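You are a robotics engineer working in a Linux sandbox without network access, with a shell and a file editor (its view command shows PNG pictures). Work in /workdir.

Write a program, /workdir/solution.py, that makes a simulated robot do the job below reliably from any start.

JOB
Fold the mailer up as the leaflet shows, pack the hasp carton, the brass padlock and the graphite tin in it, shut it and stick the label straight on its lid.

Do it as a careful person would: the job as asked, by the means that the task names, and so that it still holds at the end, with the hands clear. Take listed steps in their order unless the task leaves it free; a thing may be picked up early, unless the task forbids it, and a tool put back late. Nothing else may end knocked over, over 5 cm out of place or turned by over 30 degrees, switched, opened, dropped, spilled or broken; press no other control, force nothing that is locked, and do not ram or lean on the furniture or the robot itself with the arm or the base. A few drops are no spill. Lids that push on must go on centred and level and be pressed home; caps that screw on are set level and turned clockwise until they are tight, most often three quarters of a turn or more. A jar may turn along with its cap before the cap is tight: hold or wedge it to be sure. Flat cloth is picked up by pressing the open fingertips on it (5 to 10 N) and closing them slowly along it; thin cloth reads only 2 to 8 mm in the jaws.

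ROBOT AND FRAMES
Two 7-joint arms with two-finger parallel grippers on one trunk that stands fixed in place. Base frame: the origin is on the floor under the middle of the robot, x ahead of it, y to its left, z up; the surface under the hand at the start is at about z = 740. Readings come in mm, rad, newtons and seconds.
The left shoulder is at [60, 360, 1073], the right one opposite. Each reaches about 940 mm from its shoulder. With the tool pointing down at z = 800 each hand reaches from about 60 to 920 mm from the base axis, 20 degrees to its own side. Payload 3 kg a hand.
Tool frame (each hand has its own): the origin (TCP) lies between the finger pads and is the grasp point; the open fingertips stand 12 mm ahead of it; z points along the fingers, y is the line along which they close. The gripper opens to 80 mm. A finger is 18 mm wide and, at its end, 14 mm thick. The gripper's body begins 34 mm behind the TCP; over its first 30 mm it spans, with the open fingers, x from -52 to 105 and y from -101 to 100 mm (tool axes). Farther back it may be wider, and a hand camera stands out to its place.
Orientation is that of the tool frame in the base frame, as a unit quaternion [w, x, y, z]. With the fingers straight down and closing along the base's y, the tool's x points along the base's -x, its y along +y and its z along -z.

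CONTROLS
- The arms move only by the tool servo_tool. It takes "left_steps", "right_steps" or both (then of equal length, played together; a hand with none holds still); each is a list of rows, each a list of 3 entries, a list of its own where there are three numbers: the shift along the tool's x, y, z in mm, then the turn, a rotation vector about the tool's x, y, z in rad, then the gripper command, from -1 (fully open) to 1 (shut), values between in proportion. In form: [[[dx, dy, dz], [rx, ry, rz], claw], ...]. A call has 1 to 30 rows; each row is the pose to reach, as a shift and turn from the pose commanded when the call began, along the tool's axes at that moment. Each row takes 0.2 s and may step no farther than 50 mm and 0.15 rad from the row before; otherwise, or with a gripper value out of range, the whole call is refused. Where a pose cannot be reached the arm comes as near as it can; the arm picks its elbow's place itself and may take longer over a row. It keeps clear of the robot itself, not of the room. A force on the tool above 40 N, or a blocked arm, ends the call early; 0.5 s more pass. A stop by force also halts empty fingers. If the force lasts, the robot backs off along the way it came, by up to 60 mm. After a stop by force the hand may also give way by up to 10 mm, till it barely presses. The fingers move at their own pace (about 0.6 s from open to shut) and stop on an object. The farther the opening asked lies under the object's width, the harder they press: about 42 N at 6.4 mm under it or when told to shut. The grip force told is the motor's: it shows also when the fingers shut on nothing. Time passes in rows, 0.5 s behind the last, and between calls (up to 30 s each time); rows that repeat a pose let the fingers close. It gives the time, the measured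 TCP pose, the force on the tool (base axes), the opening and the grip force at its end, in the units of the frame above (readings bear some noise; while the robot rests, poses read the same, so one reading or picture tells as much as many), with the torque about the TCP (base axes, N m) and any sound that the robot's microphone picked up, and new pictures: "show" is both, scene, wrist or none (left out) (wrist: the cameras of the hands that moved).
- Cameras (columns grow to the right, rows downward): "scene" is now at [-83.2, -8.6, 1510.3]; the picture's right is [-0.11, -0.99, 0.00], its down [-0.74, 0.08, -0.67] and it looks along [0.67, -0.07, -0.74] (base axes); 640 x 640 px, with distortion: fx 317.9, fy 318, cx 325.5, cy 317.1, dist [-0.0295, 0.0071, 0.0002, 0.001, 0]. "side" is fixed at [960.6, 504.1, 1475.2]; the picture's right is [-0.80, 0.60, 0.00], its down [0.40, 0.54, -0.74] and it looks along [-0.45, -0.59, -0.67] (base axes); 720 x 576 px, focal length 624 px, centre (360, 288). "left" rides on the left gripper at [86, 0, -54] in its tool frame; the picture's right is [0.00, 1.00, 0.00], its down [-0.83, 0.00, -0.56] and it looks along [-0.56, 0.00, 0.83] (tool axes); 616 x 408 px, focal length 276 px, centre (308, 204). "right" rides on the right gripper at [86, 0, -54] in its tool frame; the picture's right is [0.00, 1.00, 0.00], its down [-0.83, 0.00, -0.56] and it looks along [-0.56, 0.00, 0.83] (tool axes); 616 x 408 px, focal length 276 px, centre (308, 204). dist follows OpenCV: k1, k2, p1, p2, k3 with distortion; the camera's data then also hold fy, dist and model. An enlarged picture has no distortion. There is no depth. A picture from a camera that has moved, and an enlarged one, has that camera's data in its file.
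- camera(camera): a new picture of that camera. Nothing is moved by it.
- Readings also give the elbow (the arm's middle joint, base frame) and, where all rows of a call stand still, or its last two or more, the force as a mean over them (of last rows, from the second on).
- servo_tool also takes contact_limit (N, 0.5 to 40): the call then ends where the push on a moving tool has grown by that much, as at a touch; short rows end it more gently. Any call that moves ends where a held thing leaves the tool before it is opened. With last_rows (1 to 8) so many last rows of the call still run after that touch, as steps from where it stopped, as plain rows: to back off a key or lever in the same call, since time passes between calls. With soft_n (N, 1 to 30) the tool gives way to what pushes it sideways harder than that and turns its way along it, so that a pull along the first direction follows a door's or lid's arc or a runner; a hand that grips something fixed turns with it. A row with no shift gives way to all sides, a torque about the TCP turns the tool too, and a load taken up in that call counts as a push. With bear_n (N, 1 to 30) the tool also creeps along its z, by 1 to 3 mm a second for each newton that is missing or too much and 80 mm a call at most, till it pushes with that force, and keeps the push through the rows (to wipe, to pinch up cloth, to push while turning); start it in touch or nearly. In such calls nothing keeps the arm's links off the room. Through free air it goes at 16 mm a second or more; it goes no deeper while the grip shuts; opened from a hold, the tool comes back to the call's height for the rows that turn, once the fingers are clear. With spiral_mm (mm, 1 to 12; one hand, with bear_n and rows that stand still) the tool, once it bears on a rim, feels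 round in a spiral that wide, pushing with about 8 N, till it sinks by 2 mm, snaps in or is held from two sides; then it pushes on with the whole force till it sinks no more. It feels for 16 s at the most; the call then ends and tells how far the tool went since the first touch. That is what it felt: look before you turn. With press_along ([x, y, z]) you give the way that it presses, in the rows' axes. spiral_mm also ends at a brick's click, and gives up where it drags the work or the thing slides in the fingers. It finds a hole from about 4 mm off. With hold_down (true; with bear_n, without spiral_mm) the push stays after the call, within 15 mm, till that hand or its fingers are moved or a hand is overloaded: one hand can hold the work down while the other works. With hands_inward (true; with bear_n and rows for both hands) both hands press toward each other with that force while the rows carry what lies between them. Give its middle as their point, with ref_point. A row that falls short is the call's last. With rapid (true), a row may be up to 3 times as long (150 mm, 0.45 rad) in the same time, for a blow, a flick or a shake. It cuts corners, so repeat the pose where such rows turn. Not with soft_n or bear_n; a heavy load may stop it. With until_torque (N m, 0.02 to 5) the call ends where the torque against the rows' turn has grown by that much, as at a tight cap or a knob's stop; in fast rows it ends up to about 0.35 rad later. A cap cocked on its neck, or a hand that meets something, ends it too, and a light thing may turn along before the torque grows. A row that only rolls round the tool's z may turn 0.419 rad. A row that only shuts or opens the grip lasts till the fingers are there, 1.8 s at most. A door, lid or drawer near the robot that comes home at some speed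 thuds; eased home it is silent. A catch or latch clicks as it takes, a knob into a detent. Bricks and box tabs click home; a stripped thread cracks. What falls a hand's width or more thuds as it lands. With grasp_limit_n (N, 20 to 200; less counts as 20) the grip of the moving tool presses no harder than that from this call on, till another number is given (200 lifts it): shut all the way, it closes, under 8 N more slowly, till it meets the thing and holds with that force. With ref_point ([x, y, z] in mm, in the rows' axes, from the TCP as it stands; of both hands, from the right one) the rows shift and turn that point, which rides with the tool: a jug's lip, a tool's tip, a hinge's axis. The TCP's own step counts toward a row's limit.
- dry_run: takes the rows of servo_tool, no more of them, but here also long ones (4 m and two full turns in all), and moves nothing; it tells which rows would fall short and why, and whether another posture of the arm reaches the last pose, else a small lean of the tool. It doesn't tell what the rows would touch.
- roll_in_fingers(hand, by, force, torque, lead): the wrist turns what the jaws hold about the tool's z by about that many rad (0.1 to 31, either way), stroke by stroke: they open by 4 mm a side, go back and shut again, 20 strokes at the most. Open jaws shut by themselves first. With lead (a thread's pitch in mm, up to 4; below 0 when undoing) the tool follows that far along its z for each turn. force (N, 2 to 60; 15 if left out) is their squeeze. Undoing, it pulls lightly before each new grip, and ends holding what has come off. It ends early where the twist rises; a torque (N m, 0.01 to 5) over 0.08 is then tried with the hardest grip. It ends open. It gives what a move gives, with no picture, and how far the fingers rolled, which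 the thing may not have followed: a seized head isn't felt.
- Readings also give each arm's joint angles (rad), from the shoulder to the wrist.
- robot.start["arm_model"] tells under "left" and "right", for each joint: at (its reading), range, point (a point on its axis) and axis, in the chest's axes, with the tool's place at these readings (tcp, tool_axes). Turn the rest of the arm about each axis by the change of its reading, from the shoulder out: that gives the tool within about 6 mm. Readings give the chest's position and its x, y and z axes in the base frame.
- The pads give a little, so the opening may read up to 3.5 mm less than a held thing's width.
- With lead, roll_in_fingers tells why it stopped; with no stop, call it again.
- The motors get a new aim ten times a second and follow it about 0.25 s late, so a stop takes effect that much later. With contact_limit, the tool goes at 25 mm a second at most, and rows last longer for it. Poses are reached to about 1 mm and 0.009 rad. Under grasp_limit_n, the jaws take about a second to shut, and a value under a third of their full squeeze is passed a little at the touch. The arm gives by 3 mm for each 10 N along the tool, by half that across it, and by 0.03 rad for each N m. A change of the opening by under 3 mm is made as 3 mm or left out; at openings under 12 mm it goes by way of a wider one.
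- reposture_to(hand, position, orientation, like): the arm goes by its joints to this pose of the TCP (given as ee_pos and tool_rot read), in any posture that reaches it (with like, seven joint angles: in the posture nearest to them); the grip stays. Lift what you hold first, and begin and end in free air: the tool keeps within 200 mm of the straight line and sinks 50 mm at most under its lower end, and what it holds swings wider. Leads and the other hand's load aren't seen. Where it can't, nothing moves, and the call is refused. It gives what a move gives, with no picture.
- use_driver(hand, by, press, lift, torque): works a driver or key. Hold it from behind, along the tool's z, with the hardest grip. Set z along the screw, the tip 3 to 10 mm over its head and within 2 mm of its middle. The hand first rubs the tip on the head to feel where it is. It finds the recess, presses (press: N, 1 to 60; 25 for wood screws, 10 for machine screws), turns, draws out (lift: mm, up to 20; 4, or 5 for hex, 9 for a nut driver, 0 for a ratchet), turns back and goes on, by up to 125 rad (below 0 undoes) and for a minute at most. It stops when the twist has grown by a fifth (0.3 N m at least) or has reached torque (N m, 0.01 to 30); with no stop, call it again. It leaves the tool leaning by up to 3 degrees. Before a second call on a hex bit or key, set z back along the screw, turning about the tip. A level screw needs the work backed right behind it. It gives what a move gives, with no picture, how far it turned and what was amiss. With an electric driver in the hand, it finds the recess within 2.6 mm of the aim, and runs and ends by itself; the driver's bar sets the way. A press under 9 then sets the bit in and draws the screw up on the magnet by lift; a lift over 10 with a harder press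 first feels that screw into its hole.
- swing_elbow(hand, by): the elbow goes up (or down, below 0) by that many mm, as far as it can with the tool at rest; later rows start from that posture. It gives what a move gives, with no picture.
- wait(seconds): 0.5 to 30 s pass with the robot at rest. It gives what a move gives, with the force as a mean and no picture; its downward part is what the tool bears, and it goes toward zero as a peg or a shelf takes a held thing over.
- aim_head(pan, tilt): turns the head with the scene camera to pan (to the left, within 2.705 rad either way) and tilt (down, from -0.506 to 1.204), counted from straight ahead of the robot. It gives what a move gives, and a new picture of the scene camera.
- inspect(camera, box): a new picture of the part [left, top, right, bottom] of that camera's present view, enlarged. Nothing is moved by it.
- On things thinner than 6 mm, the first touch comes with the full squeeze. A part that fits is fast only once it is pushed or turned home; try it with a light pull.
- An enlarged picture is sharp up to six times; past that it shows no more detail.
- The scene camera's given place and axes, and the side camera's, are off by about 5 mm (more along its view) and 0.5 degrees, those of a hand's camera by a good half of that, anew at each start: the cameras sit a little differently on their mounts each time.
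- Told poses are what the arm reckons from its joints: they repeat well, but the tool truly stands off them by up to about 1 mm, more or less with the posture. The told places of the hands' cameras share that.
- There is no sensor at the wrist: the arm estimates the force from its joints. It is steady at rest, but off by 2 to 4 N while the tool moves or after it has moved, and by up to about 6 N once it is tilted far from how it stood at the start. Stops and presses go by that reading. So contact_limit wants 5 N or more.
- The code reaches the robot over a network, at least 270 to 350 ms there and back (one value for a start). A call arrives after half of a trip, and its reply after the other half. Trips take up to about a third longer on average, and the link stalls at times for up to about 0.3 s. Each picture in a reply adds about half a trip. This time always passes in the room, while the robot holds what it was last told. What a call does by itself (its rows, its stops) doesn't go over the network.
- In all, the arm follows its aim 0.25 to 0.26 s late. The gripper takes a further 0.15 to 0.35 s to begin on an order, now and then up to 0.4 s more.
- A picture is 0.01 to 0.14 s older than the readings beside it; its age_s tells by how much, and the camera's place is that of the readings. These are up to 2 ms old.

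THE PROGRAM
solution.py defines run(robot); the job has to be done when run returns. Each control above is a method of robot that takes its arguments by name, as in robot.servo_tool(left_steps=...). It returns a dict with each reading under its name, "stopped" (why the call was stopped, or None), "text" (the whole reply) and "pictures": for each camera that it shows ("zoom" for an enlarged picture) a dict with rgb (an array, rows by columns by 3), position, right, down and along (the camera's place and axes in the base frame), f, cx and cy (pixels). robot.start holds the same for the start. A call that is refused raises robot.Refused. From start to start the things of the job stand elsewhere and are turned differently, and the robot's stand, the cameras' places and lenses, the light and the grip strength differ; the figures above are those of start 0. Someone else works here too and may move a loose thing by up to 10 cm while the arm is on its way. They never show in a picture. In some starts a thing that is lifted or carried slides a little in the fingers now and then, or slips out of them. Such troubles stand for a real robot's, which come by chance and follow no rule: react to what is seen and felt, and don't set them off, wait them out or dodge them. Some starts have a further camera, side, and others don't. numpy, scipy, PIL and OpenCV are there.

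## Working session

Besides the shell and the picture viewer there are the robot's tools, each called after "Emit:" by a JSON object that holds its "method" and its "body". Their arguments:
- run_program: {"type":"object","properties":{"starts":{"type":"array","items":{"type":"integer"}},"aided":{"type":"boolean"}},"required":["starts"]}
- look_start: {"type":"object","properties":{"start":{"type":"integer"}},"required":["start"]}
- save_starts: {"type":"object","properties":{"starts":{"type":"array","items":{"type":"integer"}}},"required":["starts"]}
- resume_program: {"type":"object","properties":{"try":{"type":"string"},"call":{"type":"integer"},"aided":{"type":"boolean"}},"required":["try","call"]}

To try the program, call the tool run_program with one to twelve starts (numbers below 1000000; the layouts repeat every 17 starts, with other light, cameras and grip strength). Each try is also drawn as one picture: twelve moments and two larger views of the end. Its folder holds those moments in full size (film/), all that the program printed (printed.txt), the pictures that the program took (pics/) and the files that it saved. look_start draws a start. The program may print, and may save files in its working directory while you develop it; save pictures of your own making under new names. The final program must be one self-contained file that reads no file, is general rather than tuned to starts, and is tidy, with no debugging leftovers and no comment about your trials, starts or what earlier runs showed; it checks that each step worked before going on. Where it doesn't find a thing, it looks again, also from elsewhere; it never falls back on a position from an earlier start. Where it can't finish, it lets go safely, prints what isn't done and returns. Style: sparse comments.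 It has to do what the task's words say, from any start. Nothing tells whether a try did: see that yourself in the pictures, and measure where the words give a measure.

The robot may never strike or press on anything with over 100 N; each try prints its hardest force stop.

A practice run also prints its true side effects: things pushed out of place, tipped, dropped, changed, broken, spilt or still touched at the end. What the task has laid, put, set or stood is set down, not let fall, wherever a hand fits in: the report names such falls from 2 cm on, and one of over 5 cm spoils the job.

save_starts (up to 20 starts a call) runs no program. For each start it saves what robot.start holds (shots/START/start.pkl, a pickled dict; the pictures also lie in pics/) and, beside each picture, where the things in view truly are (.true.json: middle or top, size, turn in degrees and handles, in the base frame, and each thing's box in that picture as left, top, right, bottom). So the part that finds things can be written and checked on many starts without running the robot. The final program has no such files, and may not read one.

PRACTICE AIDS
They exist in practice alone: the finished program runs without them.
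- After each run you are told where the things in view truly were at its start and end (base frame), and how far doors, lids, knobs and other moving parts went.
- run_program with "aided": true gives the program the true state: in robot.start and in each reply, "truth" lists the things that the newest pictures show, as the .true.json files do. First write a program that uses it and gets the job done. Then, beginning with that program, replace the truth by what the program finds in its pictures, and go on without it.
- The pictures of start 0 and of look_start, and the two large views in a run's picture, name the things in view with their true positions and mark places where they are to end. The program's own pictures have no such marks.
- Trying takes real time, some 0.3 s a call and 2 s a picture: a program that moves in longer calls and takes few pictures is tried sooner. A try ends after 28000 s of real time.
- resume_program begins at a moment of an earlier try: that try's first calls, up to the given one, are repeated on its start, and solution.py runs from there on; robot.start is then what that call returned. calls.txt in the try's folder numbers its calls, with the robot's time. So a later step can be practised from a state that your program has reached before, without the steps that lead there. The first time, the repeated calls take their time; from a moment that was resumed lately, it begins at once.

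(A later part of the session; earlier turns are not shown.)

View /workdir/tmp/a.png

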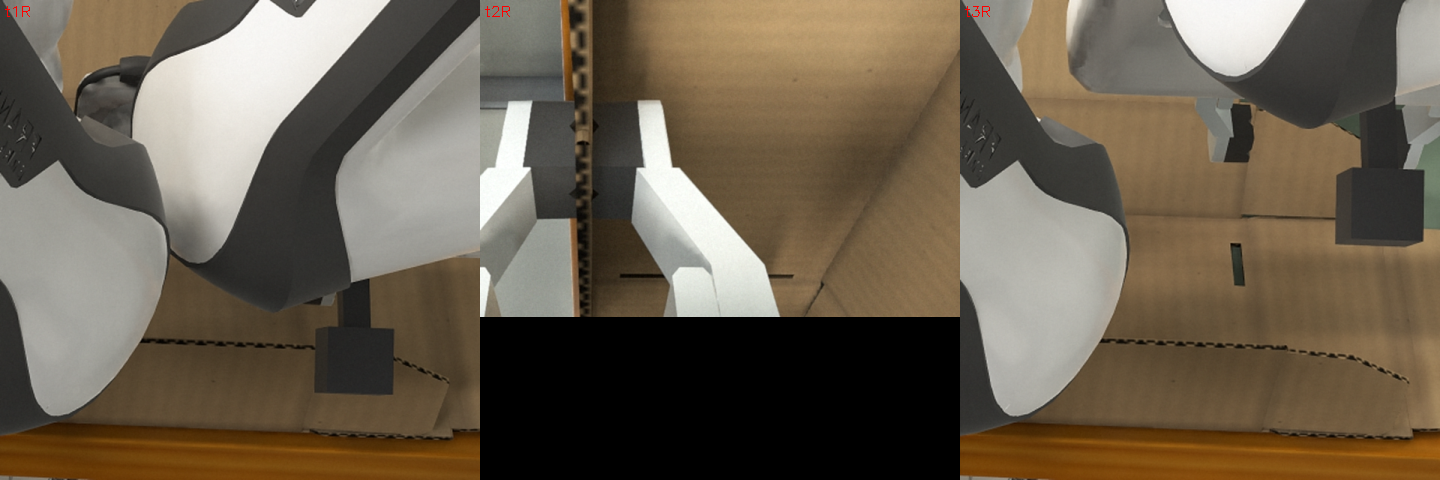

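```bash
cd /workdir; ls; cat lib0.py
```

```text
__pycache__
lg
lib0.py
model.py
mont
pics
runs
shots
solution.py
stages.py
start0
tmp
import numpy as np, cv2, json, pickle
from scipy.spatial.transform import Rotation as Rot
def qR(q): return Rot.from_quat([q[1],q[2],q[3],q[0]]).as_matrix()
def rv(v): return Rot.from_rotvec(v).as_matrix()
def rx(d): return rv([np.radians(d),0,0])
def ry(d): return rv([0,np.radians(d),0])
def rz(d): return rv([0,0,np.radians(d)])
DOWN=np.array([[-1.,0,0],[0,1,0],[0,0,-1]])
HANDS=('left','right')
np.set_printoptions(precision=1,suppress=True,linewidth=200)
def save(name,p):
    cv2.imwrite(name+'.png',p['rgb'][:,:,::-1])
    pickle.dump(p,open(name+'.pkl','wb'))
def proj(p,P):
    d=np.array(P,float)-p['position']; z=d@p['along']
    return np.stack([p['cx']+p['f']*(d@p['right'])/z,p['cy']+p['f']*(d@p['down'])/z],-1)
class Abort(Exception): pass
class Bot:
    def __init__(s,robot):
        s.r=robot; s.last=robot.start; s.T={}; s.n=0
        s.cmd={h:s.pose(h) for h in HANDS}
        s.gap={h:(80. if s.last[h+'_gripper_width']>78 else 0.) for h in HANDS}
        s.note(s.last)
    def note(s,r):
        for t in r.get('truth') or []: s.T[t['name']]=t
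        if 'left_ee_pos' in r: s.last=r
        return r
    def call(s,name,**kw):
        s.n+=1
        return s.note(getattr(s.r,name)(**kw))
    def pose(s,h): return np.array(s.last[h+'_ee_pos']),qR(s.last[h+'_tool_rot'])
    def force(s,h): return np.array(s.last[h+'_ft_force'])
    def rows(s,h,way,step,turn):
        p0,R0=s.cmd[h]; g=s.gap[h]; out=[]
        for w in way:
            p=p0 if w[0] is None else np.array(w[0],float)
            R=R0 if len(w)<2 or w[1] is None else w[1]
            if len(w)>2 and w[2] is not None: g=w[2]
            d=Rot.from_matrix(R0.T@R).as_rotvec()
            n=int(max(1,np.ceil(np.linalg.norm(p-p0)/step-1e-6),np.ceil(np.linalg.norm(d)/turn)))
            out+=[(p0+(p-p0)*(i+1)/n,R0@rv(d*(i+1)/n),g) for i in range(n)]
            p0,R0=p,R
        return out
    def move(s,left=None,right=None,step=35,turn=0.13,**kw):
        plan={h:s.rows(h,w,step,turn) for h,w in zip(HANDS,(left,right)) if w}
        n=max(len(v) for v in plan.values())
        for v in plan.values(): v+=[v[-1]]*(n-len(v))
        for i in range(0,n,30):
            a={}
            for h,v in plan.items():
                p0,R0=s.cmd[h]
                a[h+'_steps']=[[(R0.T@(p-p0)).tolist(),Rot.from_matrix(R0.T@R).as_rotvec().tolist(),float(np.clip(1-g/40,-1,1))] for p,R,g in v[i:i+30]]
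            r=s.call('servo_tool',**a,**kw)
            for h,v in plan.items():
                p,R,g=v[i:i+30][-1]; s.cmd[h]=(p,R); s.gap[h]=g
                short=[x for k,x in r.items() if k.startswith(h+' hand out of reach')]
                if short:
                    print('  SHORT',h,short[0][:150])
                    if np.linalg.norm(s.pose(h)[0]-p)>12: raise Abort
                if short or r['stopped'] or 'bear_n' in kw or 'soft_n' in kw: s.cmd[h]=s.pose(h)
            if r['stopped']:
                print('  stopped:',r['stopped'][:110])
                if 'contact_limit' not in kw and 'held thing' not in r['stopped']: raise Abort
                break
        return r
    def go(s,h,p=None,R=None,g=None,**kw): return s.move(**{h:[(p,R,g)]},**kw)
    def err(s,h):
        p,R=s.pose(h); return p-s.cmd[h][0],np.degrees(Rot.from_matrix(R@s.cmd[h][1].T).as_rotvec())
    def zoom(s,cam,P,half,name):
        if cam not in s.__dict__.setdefault('cams',{}) or cam in HANDS:
            s.cams[cam]=s.r.start['pictures'][cam] if cam in (s.r.start.get('pictures') or {}) and cam not in HANDS else s.call('camera',camera=cam)['pictures'][cam]
        p=s.cams[cam]; c=proj(p,P); H,W=p['rgb'].shape[:2]
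        k=half*p['f']/((np.array(P)-p['position'])@p['along'])
        box=[int(max(0,c[0]-k*W/H)),int(max(0,c[1]-k)),int(min(W,c[0]+k*W/H)),int(min(H,c[1]+k))]
        z=s.call('inspect',camera=cam,box=box)['pictures']['zoom']; z['pose']={h:s.pose(h) for h in HANDS}; save(name,z); return z
def tool(cam,lean=0,to=0):
    """camera side points to azimuth cam; the hand leans by lean degrees towards azimuth to"""
    a=np.radians(to)
    return rv(np.radians(lean)*np.array([-np.sin(a),np.cos(a),0]))@rz(cam-180)@DOWN
class Frame:
    def __init__(s,c,yaw): s.c=np.array([c[0],c[1],740.]); s.yaw=yaw; s.R=rz(yaw)
    def p(s,q): return s.c+s.R@np.array(q,float)
    def inv(s,p): return s.R.T@(np.array(p,float)-s.c)
    def at(s,q,R,off=(0,0,12),g=None):
        R=s.R@R; return (s.p(q)-R@np.array(off,float),R,g)
def tframe(b):
    m=b.T['mailer']; return Frame(m['centre'],m['yaw']+90)
def short(n): return ''.join(w[0] for w in n.split()[1:]).upper()
def state(b,tag=''):
    T={t['name']:t for t in b.last.get('truth') or []}
    m=T.get('mailer',{})
    print(f"[{b.n}] {tag}",m.get('centre'),m.get('yaw'),m.get('tilt'),' '.join(f"{short(n)}={t['now']:.0f}" for n,t in sorted(T.items()) if 'now' in t),'FL',b.force('left'),'FR',b.force('right'),[l for l in b.last['text'].split('\n') if 'sound' in l or 'heard' in l] or '')
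def dry(b,left=None,right=None):
    a={}
    for h,w in zip(HANDS,(left,right)):
        if w:
            p0,R0=b.cmd[h]
            a[h+'_steps']=[[(R0.T@(p-p0)).tolist(),Rot.from_matrix(R0.T@R).as_rotvec().tolist(),float(np.clip(1-(b.gap[h] if g is None else g)/40,-1,1))] for p,R,g in w]
    return b.call('dry_run',**a)
import sys as _s
def quiet(): _s.stdout=open('log.txt','w',buffering=1)
def ang(b,n): 
    return [t['now'] for t in b.last['truth'] if short(t['name'])==n and 'now' in t][0] if any(short(t['name'])==n and 'now' in t for t in b.last['truth']) else None
def projd(p,P):
    d=np.array(P,float)-p['position']; z=d@p['along']; x=d@p['right']/z; y=d@p['down']/z
    if 'dist' in p:
        k1,k2,p1,p2,k3=p['dist']; r=x*x+y*y; k=1+r*(k1+r*(k2+r*k3))
        x,y=x*k+2*p1*x*y+p2*(r+2*x*x),y*k+p1*(r+2*y*y)+2*p2*x*y
    return np.stack([p['cx']+p['f']*x,p['cy']+p.get('fy',p['f'])*y],-1)
def truths(i):
    import glob
    T={}
    for f in glob.glob(f'/workdir/shots/{i}/pics/*.true.json'):
        for t in json.load(open(f))['things']: T[t['name']]=t
    return T
def wallpt(hinge,out,th,r,thick=1.5):
    """point on the outer face of a panel; hinge point, flat direction out, angle th"""
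    t=np.radians(th); o=np.array(out,float); up=np.array([0,0,1.])
    return np.array(hinge,float)+r*(o*np.cos(t)+up*np.sin(t))+thick*(o*np.sin(t)-up*np.cos(t))

def dev(f):
    def run(robot):
        quiet(); b=Bot(robot)
        try: f(b)
        except Abort: state(b,'ABORT')
    return run
def lidpose(bw,lid):
    t=np.radians(bw); return np.array([56.5+57.9*np.cos(t),0,1.5+57.9*np.sin(t)]),ry(-lid)
def mark(b,tag): print('MARK',tag,b.n)
def axrot(a,t):
    K=np.array([[0,-a[2],a[1]],[a[2],0,-a[0]],[-a[1],a[0],0]]); return np.eye(3)+np.sin(t)*K+(1-np.cos(t))*K@K
class Arm:
    def __init__(s,m,chest):
        s.at=np.array(m['at']); s.lo,s.hi=np.array(m['range']).T; s.pt=np.array(m['point'])+chest
        s.ax=np.array(m['axis']); s.ax/=np.linalg.norm(s.ax,axis=1)[:,None]; s.tcp=np.array(m['tcp'])+chest; s.R=np.array(m['tool_axes']).T
    def fk(s,q):
        R=np.eye(3); t=np.zeros(3); O=[]; A=[]
        for p,a,d in zip(s.pt,s.ax,q-s.at):
            O.append(R@p+t); A.append(R@a); Q=axrot(a,d); t=t+R@(p-Q@p); R=R@Q
        return R@s.tcp+t,R@s.R,np.array(O),np.array(A)
    def ik(s,p,R,q,n=40):
        for i in range(n):
            P,Q,O,A=s.fk(q); e=np.r_[(p-P)/300,Rot.from_matrix(R@Q.T).as_rotvec()]
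            if i>10 and e@e<1e-5: break
            J=np.c_[np.cross(A,P-O)/300,A].T; Ji=J.T@np.linalg.inv(J@J.T+2e-3*np.eye(6))
            x=(2*q-s.lo-s.hi)/(s.hi-s.lo); pull=-0.3*x**5-0.05*q*[0,0,1,0,0,0,0]
            d=Ji@e+(pull-Ji@J@pull)*(i<n-10); q=np.clip(q+d*min(1,0.35/np.abs(d).max()),s.lo,s.hi)
        return q,np.minimum(q-s.lo,s.hi-q).min()-5*np.linalg.norm(e)
    def posture(s,way):
        """the posture for the first pose from which the whole way keeps farthest from the joints' ends"""
        best=[]
        for tw,roll in((a,c) for a in(0,-1.5,1.5) for c in(-2.8,-1.0,1.0)):
            q0,m=s.ik(*way[0][:2],np.array([0,0.3,0,2.0,tw,0.9,roll]),60); q=q0; ms=[m]
            if best and m<max(x[0] for x in best): continue
            for w in way[1:]: q,m=s.ik(*w[:2],q); ms.append(m)
            best.append((min(min(ms),0.5)-0.12*abs(q0[4]),min(ms),q0))
        return max(best,key=lambda x:x[0])[1:]
_S=pickle.load(open('/workdir/shots/0/start.pkl','rb'))
ARM={h:Arm(_S['arm_model'][h],np.array(_S['chest position'])) for h in HANDS}
def swing(b,h,way,quiet=False):
    m,q=ARM[h].posture(way); p,R=way[0][:2]; x,y,z,w=Rot.from_matrix(R).as_quat(); t=b.last['t']
    try: r=b.call('reposture_to',hand=h,position=p.tolist(),orientation=[w,x,y,z],like=q.tolist())
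    except b.r.Refused as e: print('REFUSED',h,e); raise Abort
    b.cmd[h]=b.pose(h)
    print(f'  swing {h} margin {m:.2f} like',np.round(q,2).tolist(),'got',r[h+'_joint angles'],'off',b.pose(h)[0]-p,f"{r['t']-t:.1f}s",r['stopped'] or '')
def sync(b,**g):
    for h in HANDS: b.gap[h]=g.get(h,b.last[h+'_gripper_width'] if b.last[h+'_grip_force']<5 else 0)
def rolled(F,roll,lift=0,v=None):
    """frame F rolled about a line along u on the table; positive lifts the left side"""
    G=Frame(F.c,F.yaw); o=np.array([0,-140*np.sign(roll) if v is None else v,0]); M=rx(roll)
    G.c=F.p(o-M@o+[0,0,lift]); G.R=F.R@M; return G
def lowest(w):
    import model
    return min((model.boxpts(b)@w[1].T+w[0])[:,2].min() for b in model.hand(w[2] or 0).values())-740
```

```bash
cd /workdir; cat stages.py; cat solution.py; cat model.py; cat lg mont
```

```text
from lib0 import *
def align(b,edge,dy=0):
    F=tframe(b); G=Frame([edge+78,F.c[1]+dy],0)
    RL=tool(90); RR=tool(-90)
    b.move(left=[F.at([80,180,150],RL,g=0),F.at([80,180,10],RL),F.at([80,180,0.3],RL)],right=[F.at([80,-180,150],RR,g=0),F.at([80,-180,10],RR),F.at([80,-180,0.3],RR)]); state(b,'down')
    Ms=[Frame(F.c+(G.c-F.c)*k/8,F.yaw+(G.yaw-F.yaw)*k/8) for k in range(9)]
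    b.move(left=[M.at([66,180,0.3],RL) for M in Ms],right=[M.at([66,-180,0.3],RR) for M in Ms],step=12); state(b,'pushed')
    b.move(left=[G.at([72,180,0.3],RL),G.at([72,180,60],RL),G.at([20,220,180],RL,g=80)],right=[G.at([72,-180,0.3],RR),G.at([72,-180,60],RR),G.at([20,-120,180],RR,g=80)])
    state(b)
def frontwall(b):
    F=tframe(b); RH=tool(180,40,0); KH=(-7,0,11); RL=tool(0,35,180); K=(8.7,46.6,12); V=32
    H=[-56.5,V,1.5]; O=[-1,0,0]; arc=lambda ts,r=48:[F.at(wallpt(H,O,t,r),RL,K) for t in ts]
    hold=[F.at([25,-10,120],RH,KH),F.at([25,-10,7],RH,KH)]
    under=[F.at([-110,V+110,140],RL,K),F.at([-132,V,30],RL,K),F.at([-128,V,-14],RL,K),F.at([-108,V,-14],RL,K)]
    swing(b,'right',hold); swing(b,'left',under+arc([90,140]))
    b.move(right=hold); b.move(right=[F.at([25,-10,-1],RH,KH)],step=3); state(b,'hold')
    b.move(left=under); state(b,'under')
    b.move(left=[F.at([u,V,z],RL,K) for u,z in((-105,-9),(-103,-3),(-100,5),(-96,14),(-92,24))]+arc([45,55]),step=8); state(b,'up')
    for ts in([65,75,85],[95,105,115],[125,135],[143]):
        b.move(left=arc(ts),step=8); state(b,f'th{ts[-1]}')
    b.call('wait',seconds=6); state(b)
    b.move(left=arc([125,110,95,80,65,55])+[F.at([-100,V+30,80],RL,K),F.at([-60,V+160,160],RL,K)]); state(b,'rel')
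    b.move(right=[F.at([25,-10,15],RH,KH),F.at([25,-40,150],RH,KH)]); state(b,'free')
def grip(F,v,g,lean=0,dz=0,th=90,s=1):
    """a hand (s: 1 left, -1 right) on the front wall, leaning outwards by lean"""
    M=ry(th-90); return F.at([-56.5,v,1.5+dz]+M@[0,0,47],M@tool(90*s,lean,90*s),(0,0,0),g)
def wing(F,bw,lid,g=0,out=0,dz=0,du=0):
    o,M=lidpose(bw,lid); return F.at(o+M@[76,-112-out,0]+[du,0,dz],M@rz(30)@tool(180,90,-90),(0,0,0),g)
BACK=np.array(((36,0,0,0,80),(34,10,16,-1,80),(30,22,30,-2,80),(24,42,48,-3,80),(15,62,60,-3,78),(6,80,70,-4,74),(1,98,78,-5,70),(0,115,86,-5,65),(0,128,92,-5,61),(0,140,94,-5,58),(0,150,95,-5,57),(0,158,95,-4,56),(0,164,95,-3,55)),float)
def backwall(b):
    F=tframe(b); hold=lambda G,g=0,dz=0,th=80:grip(G,-50,g,-6,dz,th); G=rolled(F,-36)
    def both(k):
        G=rolled(F,-k[0]); return hold(G,th=k[4]),wing(G,k[1],k[2],du=k[3])
    def link(ks):
        w=[both(k) for k in ks]; b.move(left=[x[0] for x in w],right=[x[1] for x in w],turn=0.149,step=49)
    b.move(right=[F.at([100,-200,250],tool(180))])
    swing(b,'left',[hold(F,60,110)]+[both(k)[0] for k in BACK[::3]])
    swing(b,'right',[wing(G,0,0,80,90)]+[both(k)[1] for k in BACK[::3]])
    b.move(left=[hold(F,60,30),hold(F,60)]); b.move(left=[hold(F)]); state(b,'pinched')
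    b.move(left=[hold(rolled(F,-r)) for r in(6,12,18,24,30,36)]); state(b,'rolled'); print(b.last['left_joint angles'])
    b.move(right=[wing(G,0,0,80)])
    b.move(right=[wing(G,0,0)]); state(b,'wing'); print(b.last['right_gripper_width'])
    for a,c in zip(BACK,BACK[1:]):
        link([a+(c-a)*t for t in(1/3,2/3,1)]); state(b,f'link{c[1]}')
    b.call('wait',seconds=6); state(b)
    end=np.array([0,90,56,0,80]); link([BACK[-1]+(end-BACK[-1])*t for t in np.arange(1,11)/10]); state(b,'back')
    b.move(left=[hold(F,40,0,80)]); state(b,'open'); b.move(left=[hold(F,40,25,80),grip(F,72,40,0,25,75),grip(F,72,40,0,0,75)]); state(b,'over'); b.move(left=[grip(F,72,0,0,0,75)]); state(b,'held')
    b.move(right=[wing(F,90,56,60)]); b.move(right=[wing(F,90,56,60,50),wing(F,90,56,60,70,60)],left=[grip(F,72,0)]); state(b,'free')
def mir(s,cam,lu,lw):
    """tool on side s (1 left, -1 right); cam as for the right side; lean along u and outwards"""
    return tool(-s*cam,np.hypot(lu,lw),np.degrees(np.arctan2(s*lw,lu)))
def earpt(s,back,wall,th,r,h,d):
    t,a=np.radians([wall,th]); k=1 if back else -1
    up=np.array([k*np.cos(t),0,np.sin(t)]); nr=np.array([-k*np.sin(t),0,np.cos(t)]); o=np.array([0,s,0.])
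    return np.array([56.5*k,90*s,1.5])+h*up+r*(o*np.cos(a)+nr*np.sin(a))-d*(nr*np.cos(a)-o*np.sin(a))
def ears(b,F0,s,bw,hv,fw=90,peak=150):
    h,o=('left','right') if s>0 else ('right','left'); N='L' if s>0 else 'R'; F=rolled(F0,26*s)
    b.move(**{h:[(F0.p([0,280*s,300]),None)]}); b.move(**{o:[grip(rolled(F0,r*s),-s*hv,0,s=-s) for r in(6,13,20,26)]}); state(b,'rolled')
    def back(th,r=42,d=None,up=0):
        k=np.clip(th/150,0,1); d=np.interp(th,[0,40,150],[19,12,12.5]) if d is None else d
        return F.at(earpt(s,1,bw+4*k,th,r,34+up,d),mir(s,217-60*k,-2-14*k,46-27*k),(0,-s*6.6,6),0)
    def front(th,r=40,d=13,up=0): return F.at(earpt(s,0,fw,th,r,35+up,d),mir(s,140,4,8),(0,-s*46.6,6),80)
    way=[back(0,130,26,70),back(0,75,26,10),back(0,42,26)]+[back(t) for t in range(0,peak+1,15)]
    swing(b,h,way[::3]+[front(0),front(150)])
    b.move(**{h:way[:3]}); state(b,'behind')
    for i in(3,7,11): b.move(**{h:way[i:i+4]}); state(b,'back ear')
    b.call('wait',seconds=4); state(b)
    b.move(**{h:[back(135),back(120),back(105),back(90),back(80,d=16),back(80,d=20,up=35)]}); state(b,'rel')
    b.move(**{h:[front(0,40,22,50),front(0,40,22)]}); state(b,'before')
    for ts in((0,15,30,45),(60,75,90,105),(120,135,peak)): b.move(**{h:[front(t) for t in ts]}); state(b,'front ear')
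    b.call('wait',seconds=4); state(b)
    b.move(**{h:[front(135),front(120),front(105),front(90),front(80,d=16),front(80,d=20,up=45)]}); state(b,'rel')
    b.zoom('scene',F.p([0,60*s,30]),130,'e'+N)
def side(b,F,s,hv=68):
    h,o=('left','right') if s>0 else ('right','left'); N='L' if s>0 else 'R'
    def under(roll,e,r,lean,g=20):
        t=np.radians(e)
        return rolled(F,roll*s).at([0,s*(93.3+r*np.cos(t)),1.5+r*np.sin(t)],mir(s,180,0,lean),(0,-s*(g/2+13.3),12),g)
    def tent(w,z,g,lean): return F.at([0,w*s,z],mir(s,180,0,lean),(0,s*g/2,12),g)
    hold=lambda roll:grip(rolled(F,roll*s),-s*hv,0,s=-s)
    b.move(**{h:[under(26,40,190,40),under(26,15,170,55),under(26,-12,150,60),under(26,-9,116,60)]}); state(b,'under')
    ks=np.array([(26,-9,116,60),(24,10,112,58),(21,30,108,54),(18,50,102,48),(14,65,90,42),(8,80,78,38),(0,97,70,35)],float)
    for a,c in zip(ks,ks[1:]):
        w=[a+(c-a)*t for t in(1/3,2/3,1)]; print([int(lowest(under(*k))) for k in w])
        b.move(**{h:[under(*k) for k in w],o:[hold(k[0]) for k in w]},step=49); state(b,f'e{c[1]}')
    b.zoom('scene',F.p([0,60*s,30]),130,'t0'+N)
    for i,k in enumerate(((102,49,35,35),(96,47,50,35),(95.5,42,50,20),(95.5,32,45,8),(95.5,24,30,0),(95.5,22,18,0),(95.5,22,12,0))):
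        b.move(**{h:[tent(*k)]},step=5,turn=0.06); state(b,f'tent{k}')
        if i in(2,4): b.zoom('scene',F.p([0,60*s,30]),130,f't{i}'+N)
    p,R,_=tent(95.5,22,10,0); b.move(**{h:[(p,R,0)]}); state(b,'shut'); print(b.last[h+'_gripper_width'],b.last['text'][-300:])
    b.move(**{h:[(p,R,40)]}); b.move(**{h:[(p+[0,0,90],R,40)]}); state(b,'off'); b.zoom('scene',F.p([0,60*s,30]),130,'t9'+N)
import sys; sys.path.insert(0,'/workdir')
from stages import *
@dev
def run(b):
    sync(b); F=tframe(b); s=-1; h='right'; b.gap[h]=30; state(b); print(b.last[h+'_gripper_width'])
    def tent(w,z,g,lean,u=0): return F.at([u,w*s,z],mir(s,180,0,lean),(0,s*g/2,12),g)
    for g in(28,22,16,10):
        w=b.last[h+'_gripper_width']; p,R,_=tent(95.5,24,max(g,w-5),0)
        b.move(right=[(p,R,g)]*3); state(b,f'g{g}'); print(b.last[h+'_gripper_width'],b.last[h+'_grip_force'])
    b.move(right=[(p,R,0)]*3); state(b,'shut'); print(b.last[h+'_gripper_width'],b.last[h+'_grip_force'])
    b.zoom('scene',F.p([0,60*s,30]),100,'t1R')
    b.call('wait',seconds=5); state(b); print(b.last[h+'_gripper_width'])
    for i in range(3):
        p,R,_=tent(95.5,24,b.last[h+'_gripper_width'],0)
        b.move(right=[(p+F.R@d,R,0) for d in np.array([(0,0,-3),(0,3,-3),(0,-3,-3),(0,3,-3),(0,-3,-3),(0,0,0)])]); state(b,'wiggle'); print(b.last[h+'_gripper_width'])
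    b.zoom('left',F.p([0,90*s,30]),70,'t2R')
    b.move(right=[(p,R,50)]*3); b.move(right=[(p+[0,0,90],R,50)]); state(b,'off'); b.zoom('scene',F.p([0,60*s,30]),100,'t3R')
import numpy as np, cv2, pickle
from lib0 import *
def sym(p): return np.array(list(p)+[(a,-b) for a,b in p[::-1]],float)
EAR=np.array([(0,3.3),(48,3.8),(52,8),(52,41.3),(27.5,55),(0,56.3)])
WING=np.array([(0,2.3),(7.5,3.6),(16,7.2),(24.5,14),(32.7,24),(41,35),(49,48),(49,85),(0,101.5)])
TUCK=sym([(0,77.5),(32,77.5),(42,73.5),(49,64.5),(51,54)])
FLAT=dict(FW=0,BW=0,L=0,TF=0,**{s+n:0 for s in 'LR' for n in('FE','BE','OW','WT','IW','LW')})
def panels(A):
    """name -> origin, axes (out, along, inner normal as columns), outline"""
    A={**FLAT,**A}; P={}; X,Y,Z=np.eye(3)
    def add(n,o,out,al,nr,poly):
        t=np.radians(A[n]); a=out*np.cos(t)+nr*np.sin(t); c=nr*np.cos(t)-out*np.sin(t)
        P[n]=(o,np.c_[a,al,c],np.array(poly,float)); return o,a,al,c
    O=np.array([0,0,1.5]); P['B']=(O,np.eye(3),sym([(-56.5,93.3),(56.5,93.3)]))
    f=add('FW',O-56.5*X,-X,Y,Z,sym([(0,90),(58.3,90),(58.3,11),(52,9),(47.5,2)]))
    k=add('BW',O+56.5*X,X,Y,Z,sym([(0,90),(57.9,90)]))
    l=add('L',k[0]+57.9*k[1],k[1],Y,k[3],sym([(0,82),(109.4,82)]))
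    add('TF',l[0]+109.4*l[1],l[1],Y,l[3],TUCK)
    for S,s in(('L',1),('R',-1)):
        add(S+'FE',f[0]+90*s*Y,s*Y,f[1],f[3],EAR); add(S+'BE',k[0]+90*s*Y,s*Y,k[1],k[3],EAR)
        add(S+'LW',l[0]+82*s*Y,s*Y,l[1],l[3],WING)
        w=add(S+'OW',O+93.3*s*Y,s*Y,X,Z,sym([(0,56.8),(7,58.2),(57.9,58.2)]))
        w=add(S+'WT',w[0]+57.9*w[1],w[1],X,w[3],sym([(0,54),(7,54)]))
        add(S+'IW',w[0]+7*w[1],w[1],X,w[3],sym([(0,54),(56.6,51)]))
    return P
_c={}
def pts(poly):
    k=poly.tobytes()
    if k not in _c:
        o=[a+(b-a)*t for a,b in zip(poly,np.roll(poly,-1,0)) for t in np.arange(0,1,2/max(2,np.linalg.norm(b-a)))]
        lo,hi=poly.min(0),poly.max(0); c=poly.astype(np.float32)
        o+=[(x,y) for x in np.arange(lo[0],hi[0],3) for y in np.arange(lo[1],hi[1],3) if cv2.pointPolygonTest(c,(float(x),float(y)),False)>0]
        _c[k]=np.array(o)
    return _c[k]
def hand(g):
    h=g/2; B={}
    for n,s in(('+',1),('-',-1)):
        y=lambda a,b:sorted((s*(h+a),s*(h+b)))
        B['tip'+n]=[(-8.7,8.7),y(0,13.3),(-5.5,12)]
        B['strut'+n]=[(-9,9),y(4,19),(-14,-5.5)]; B['strut2'+n]=[(-10.5,10.5),y(6,25),(-34,-14)]
    B['body']=[(-21,21),(-101,101),(-70,-34)]; B['body2']=[(-31,31),(-98,98),(-100,-70)]
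    B['dark']=[(-52,-20),(-22,22),(-81,-44)]; B['cam']=[(77,111),(-13,13),(-80,-49)]; B['stalk']=[(30,80),(-6,6),(-105,-62)]
    B['link7']=[(-44,44),(-44,44),(-190,-107)]
    return {n:np.array(v,float) for n,v in B.items()}
def sdf(box,q):
    d=np.abs(q-box.mean(1))-(box[:,1]-box[:,0])/2
    return np.linalg.norm(np.maximum(d,0),axis=-1)+np.minimum(d.max(-1),0)
def boxpts(b):
    g=np.stack(np.meshgrid(*[np.linspace(a,c,int((c-a)/6)+2) for a,c in b]),-1).reshape(-1,3); return g[sdf(b,g)>-1e-6]
def check(A,hands,lim=6,edge=-1e9):
    """hands: list of (p,R,gap) in the mailer frame; returns pairs nearer than lim"""
    out=[]; P=panels(A); W={n:o+pts(poly)@M[:,:2].T for n,(o,M,poly) in P.items()}
    for i,(p,R,g) in enumerate(hands):
        H=hand(g)
        for n,w in W.items():
            q=(w-p)@R
            for m,b in H.items():
                d=sdf(b,q).min()-1.5
                if d<lim: out.append((d,f'h{i}.{m}-{n}'))
        for m,b in H.items():
            w=boxpts(b)@R.T+p; k=w[:,0]>edge-3
            if k.any() and w[k,2].min()<lim: out.append((w[k,2].min(),f'h{i}.{m}-table'))
    if len(hands)==2:
        (p,R,g),(p2,R2,g2)=hands
        out.append(min((sdf(b2,(boxpts(b)@R.T+p-p2)@R2).min(),f'HH {m}-{m2}') for m,b in hand(g).items() for m2,b2 in hand(g2).items()))
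    return ' '.join(f'{n}:{d:.0f}' for d,n in sorted(out))
def draw(A,hands,views=((180,5),(90,5),(215,35),(180,89)),S=420,sc=0.85):
    faces=[]
    for n,(o,M,poly) in panels(A).items(): faces.append((o+poly@M[:,:2].T,(110,160,205)))
    for i,(p,R,g) in enumerate(hands):
        for m,b in hand(g).items():
            for ax in range(3):
                for e in(0,1):
                    q=np.zeros((4,3)); q[:,ax]=b[ax,e]; q[:,(ax+1)%3]=b[(ax+1)%3,[0,1,1,0]]; q[:,(ax+2)%3]=b[(ax+2)%3,[0,0,1,1]]
                    faces.append((q@R.T+p,((220,170,150),(150,210,160))[i]))
    ims=[]
    for az,el in views:
        a,e=np.radians([az,el]); d=np.array([np.cos(a)*np.cos(e),np.sin(a)*np.cos(e),np.sin(e)]); r=np.array([-np.sin(a),np.cos(a),0]); u=np.cross(d,r)
        im=np.full((S,S,3),255,np.uint8)
        for q,c in sorted(faces,key=lambda f:(f[0]@d).mean()):
            w=q-[0,0,70]; px=np.int32(np.c_[S/2+sc*w@r,S/2-sc*w@u]); ov=im.copy(); cv2.fillPoly(ov,[px],c); im=cv2.addWeighted(ov,.6,im,.4,0); cv2.polylines(im,[px],True,(40,40,40),1,cv2.LINE_AA)
        ims.append(im)
    return np.hstack(ims)
def at(q,R,off=(0,0,12),g=0): return (np.array(q,float)-R@np.array(off,float),R,g)
ST=pickle.load(open('/workdir/shots/0/start.pkl','rb')); AM=ST['arm_model']; CH=np.array(ST['chest position'])
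def fk(h,q):
    m=AM[h]; R=np.eye(3); t=np.zeros(3); J=[]
    for p,a,d in zip(np.array(m['point']),np.array(m['axis']),np.array(q)-m['at']):
        J.append((R@p+t+CH,R@a)); Q=rv(a/np.linalg.norm(a)*d); t=t+R@(p-Q@p); R=R@Q
    return R@m['tcp']+t+CH,R@np.array(m['tool_axes']).T,J
def ik(h,p,R,q=None,n=150):
    m=AM[h]; lo,hi=np.array(m['range']).T; q=np.array(m['at'] if q is None else q,float)
    for i in range(n):
        P,Q,J=fk(h,q); e=np.r_[(p-P)/300,Rot.from_matrix(R@Q.T).as_rotvec()]
        if np.linalg.norm(e)<1e-3 and i>15: break
        Jm=np.array([np.r_[np.cross(a,P-o)/300,a] for o,a in J]).T; Ji=Jm.T@np.linalg.inv(Jm@Jm.T+2e-3*np.eye(6))
        x=(q-(lo+hi)/2)/((hi-lo)/2); d=Ji@e+(np.eye(7)-Ji@Jm)@(-0.3*x**5)*(i<n-30)
        q=np.clip(q+d*min(1,0.25/np.abs(d).max()),lo,hi)
    return q,np.linalg.norm(e)*300,np.minimum(q-lo,hi-q)
#!/bin/bash
d=$(ls -d runs/* | tail -1); [ -n "$1" ] && d=$(ls -d runs/$1* | tail -1)
cat $d/log.txt | sed -E 's/ [A-Z]+=-?0\b//g; s/array//g; s/\.0\b//g; s/  +/ /g' | cut -c1-230
echo "total calls: $(tail -1 $d/calls.txt)"
#!/usr/bin/env python3
import sys,glob,cv2,numpy as np,re
# mont cols width pattern... (patterns relative to newest run unless they contain /)
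d=sorted(glob.glob('runs/*'))[-1]
cols=int(sys.argv[1]); W=int(sys.argv[2]); fs=[]
key=lambda f:[int(t) if t.isdigit() else t for t in re.split(r'(\d+)',f)]
for p in sys.argv[3:]: fs+=sorted(glob.glob(p if p.startswith(('runs','tmp','shots')) else d+'/'+p),key=key)
ims=[]
for f in fs:
    im=cv2.imread(f); im=cv2.resize(im,(W,int(im.shape[0]*W/im.shape[1])),interpolation=cv2.INTER_AREA)
    cv2.putText(im,(f.split('/')[1][4:]+' ' if f.startswith('runs') and not f.startswith(d) else '')+f.split('/')[-1][:-4],(4,16),0,0.5,(0,0,255),1); ims.append(im)
rows=[]
for i in range(0,len(ims),cols):
    r=ims[i:i+cols]; H=max(x.shape[0] for x in r)
    r=[np.pad(x,((0,H-x.shape[0]),(0,0),(0,0))) for x in r]+[np.zeros((H,W,3),'u1')]*(cols-len(r))
    rows.append(np.hstack(r))
cv2.imwrite('tmp/a.png',np.vstack(rows))
```

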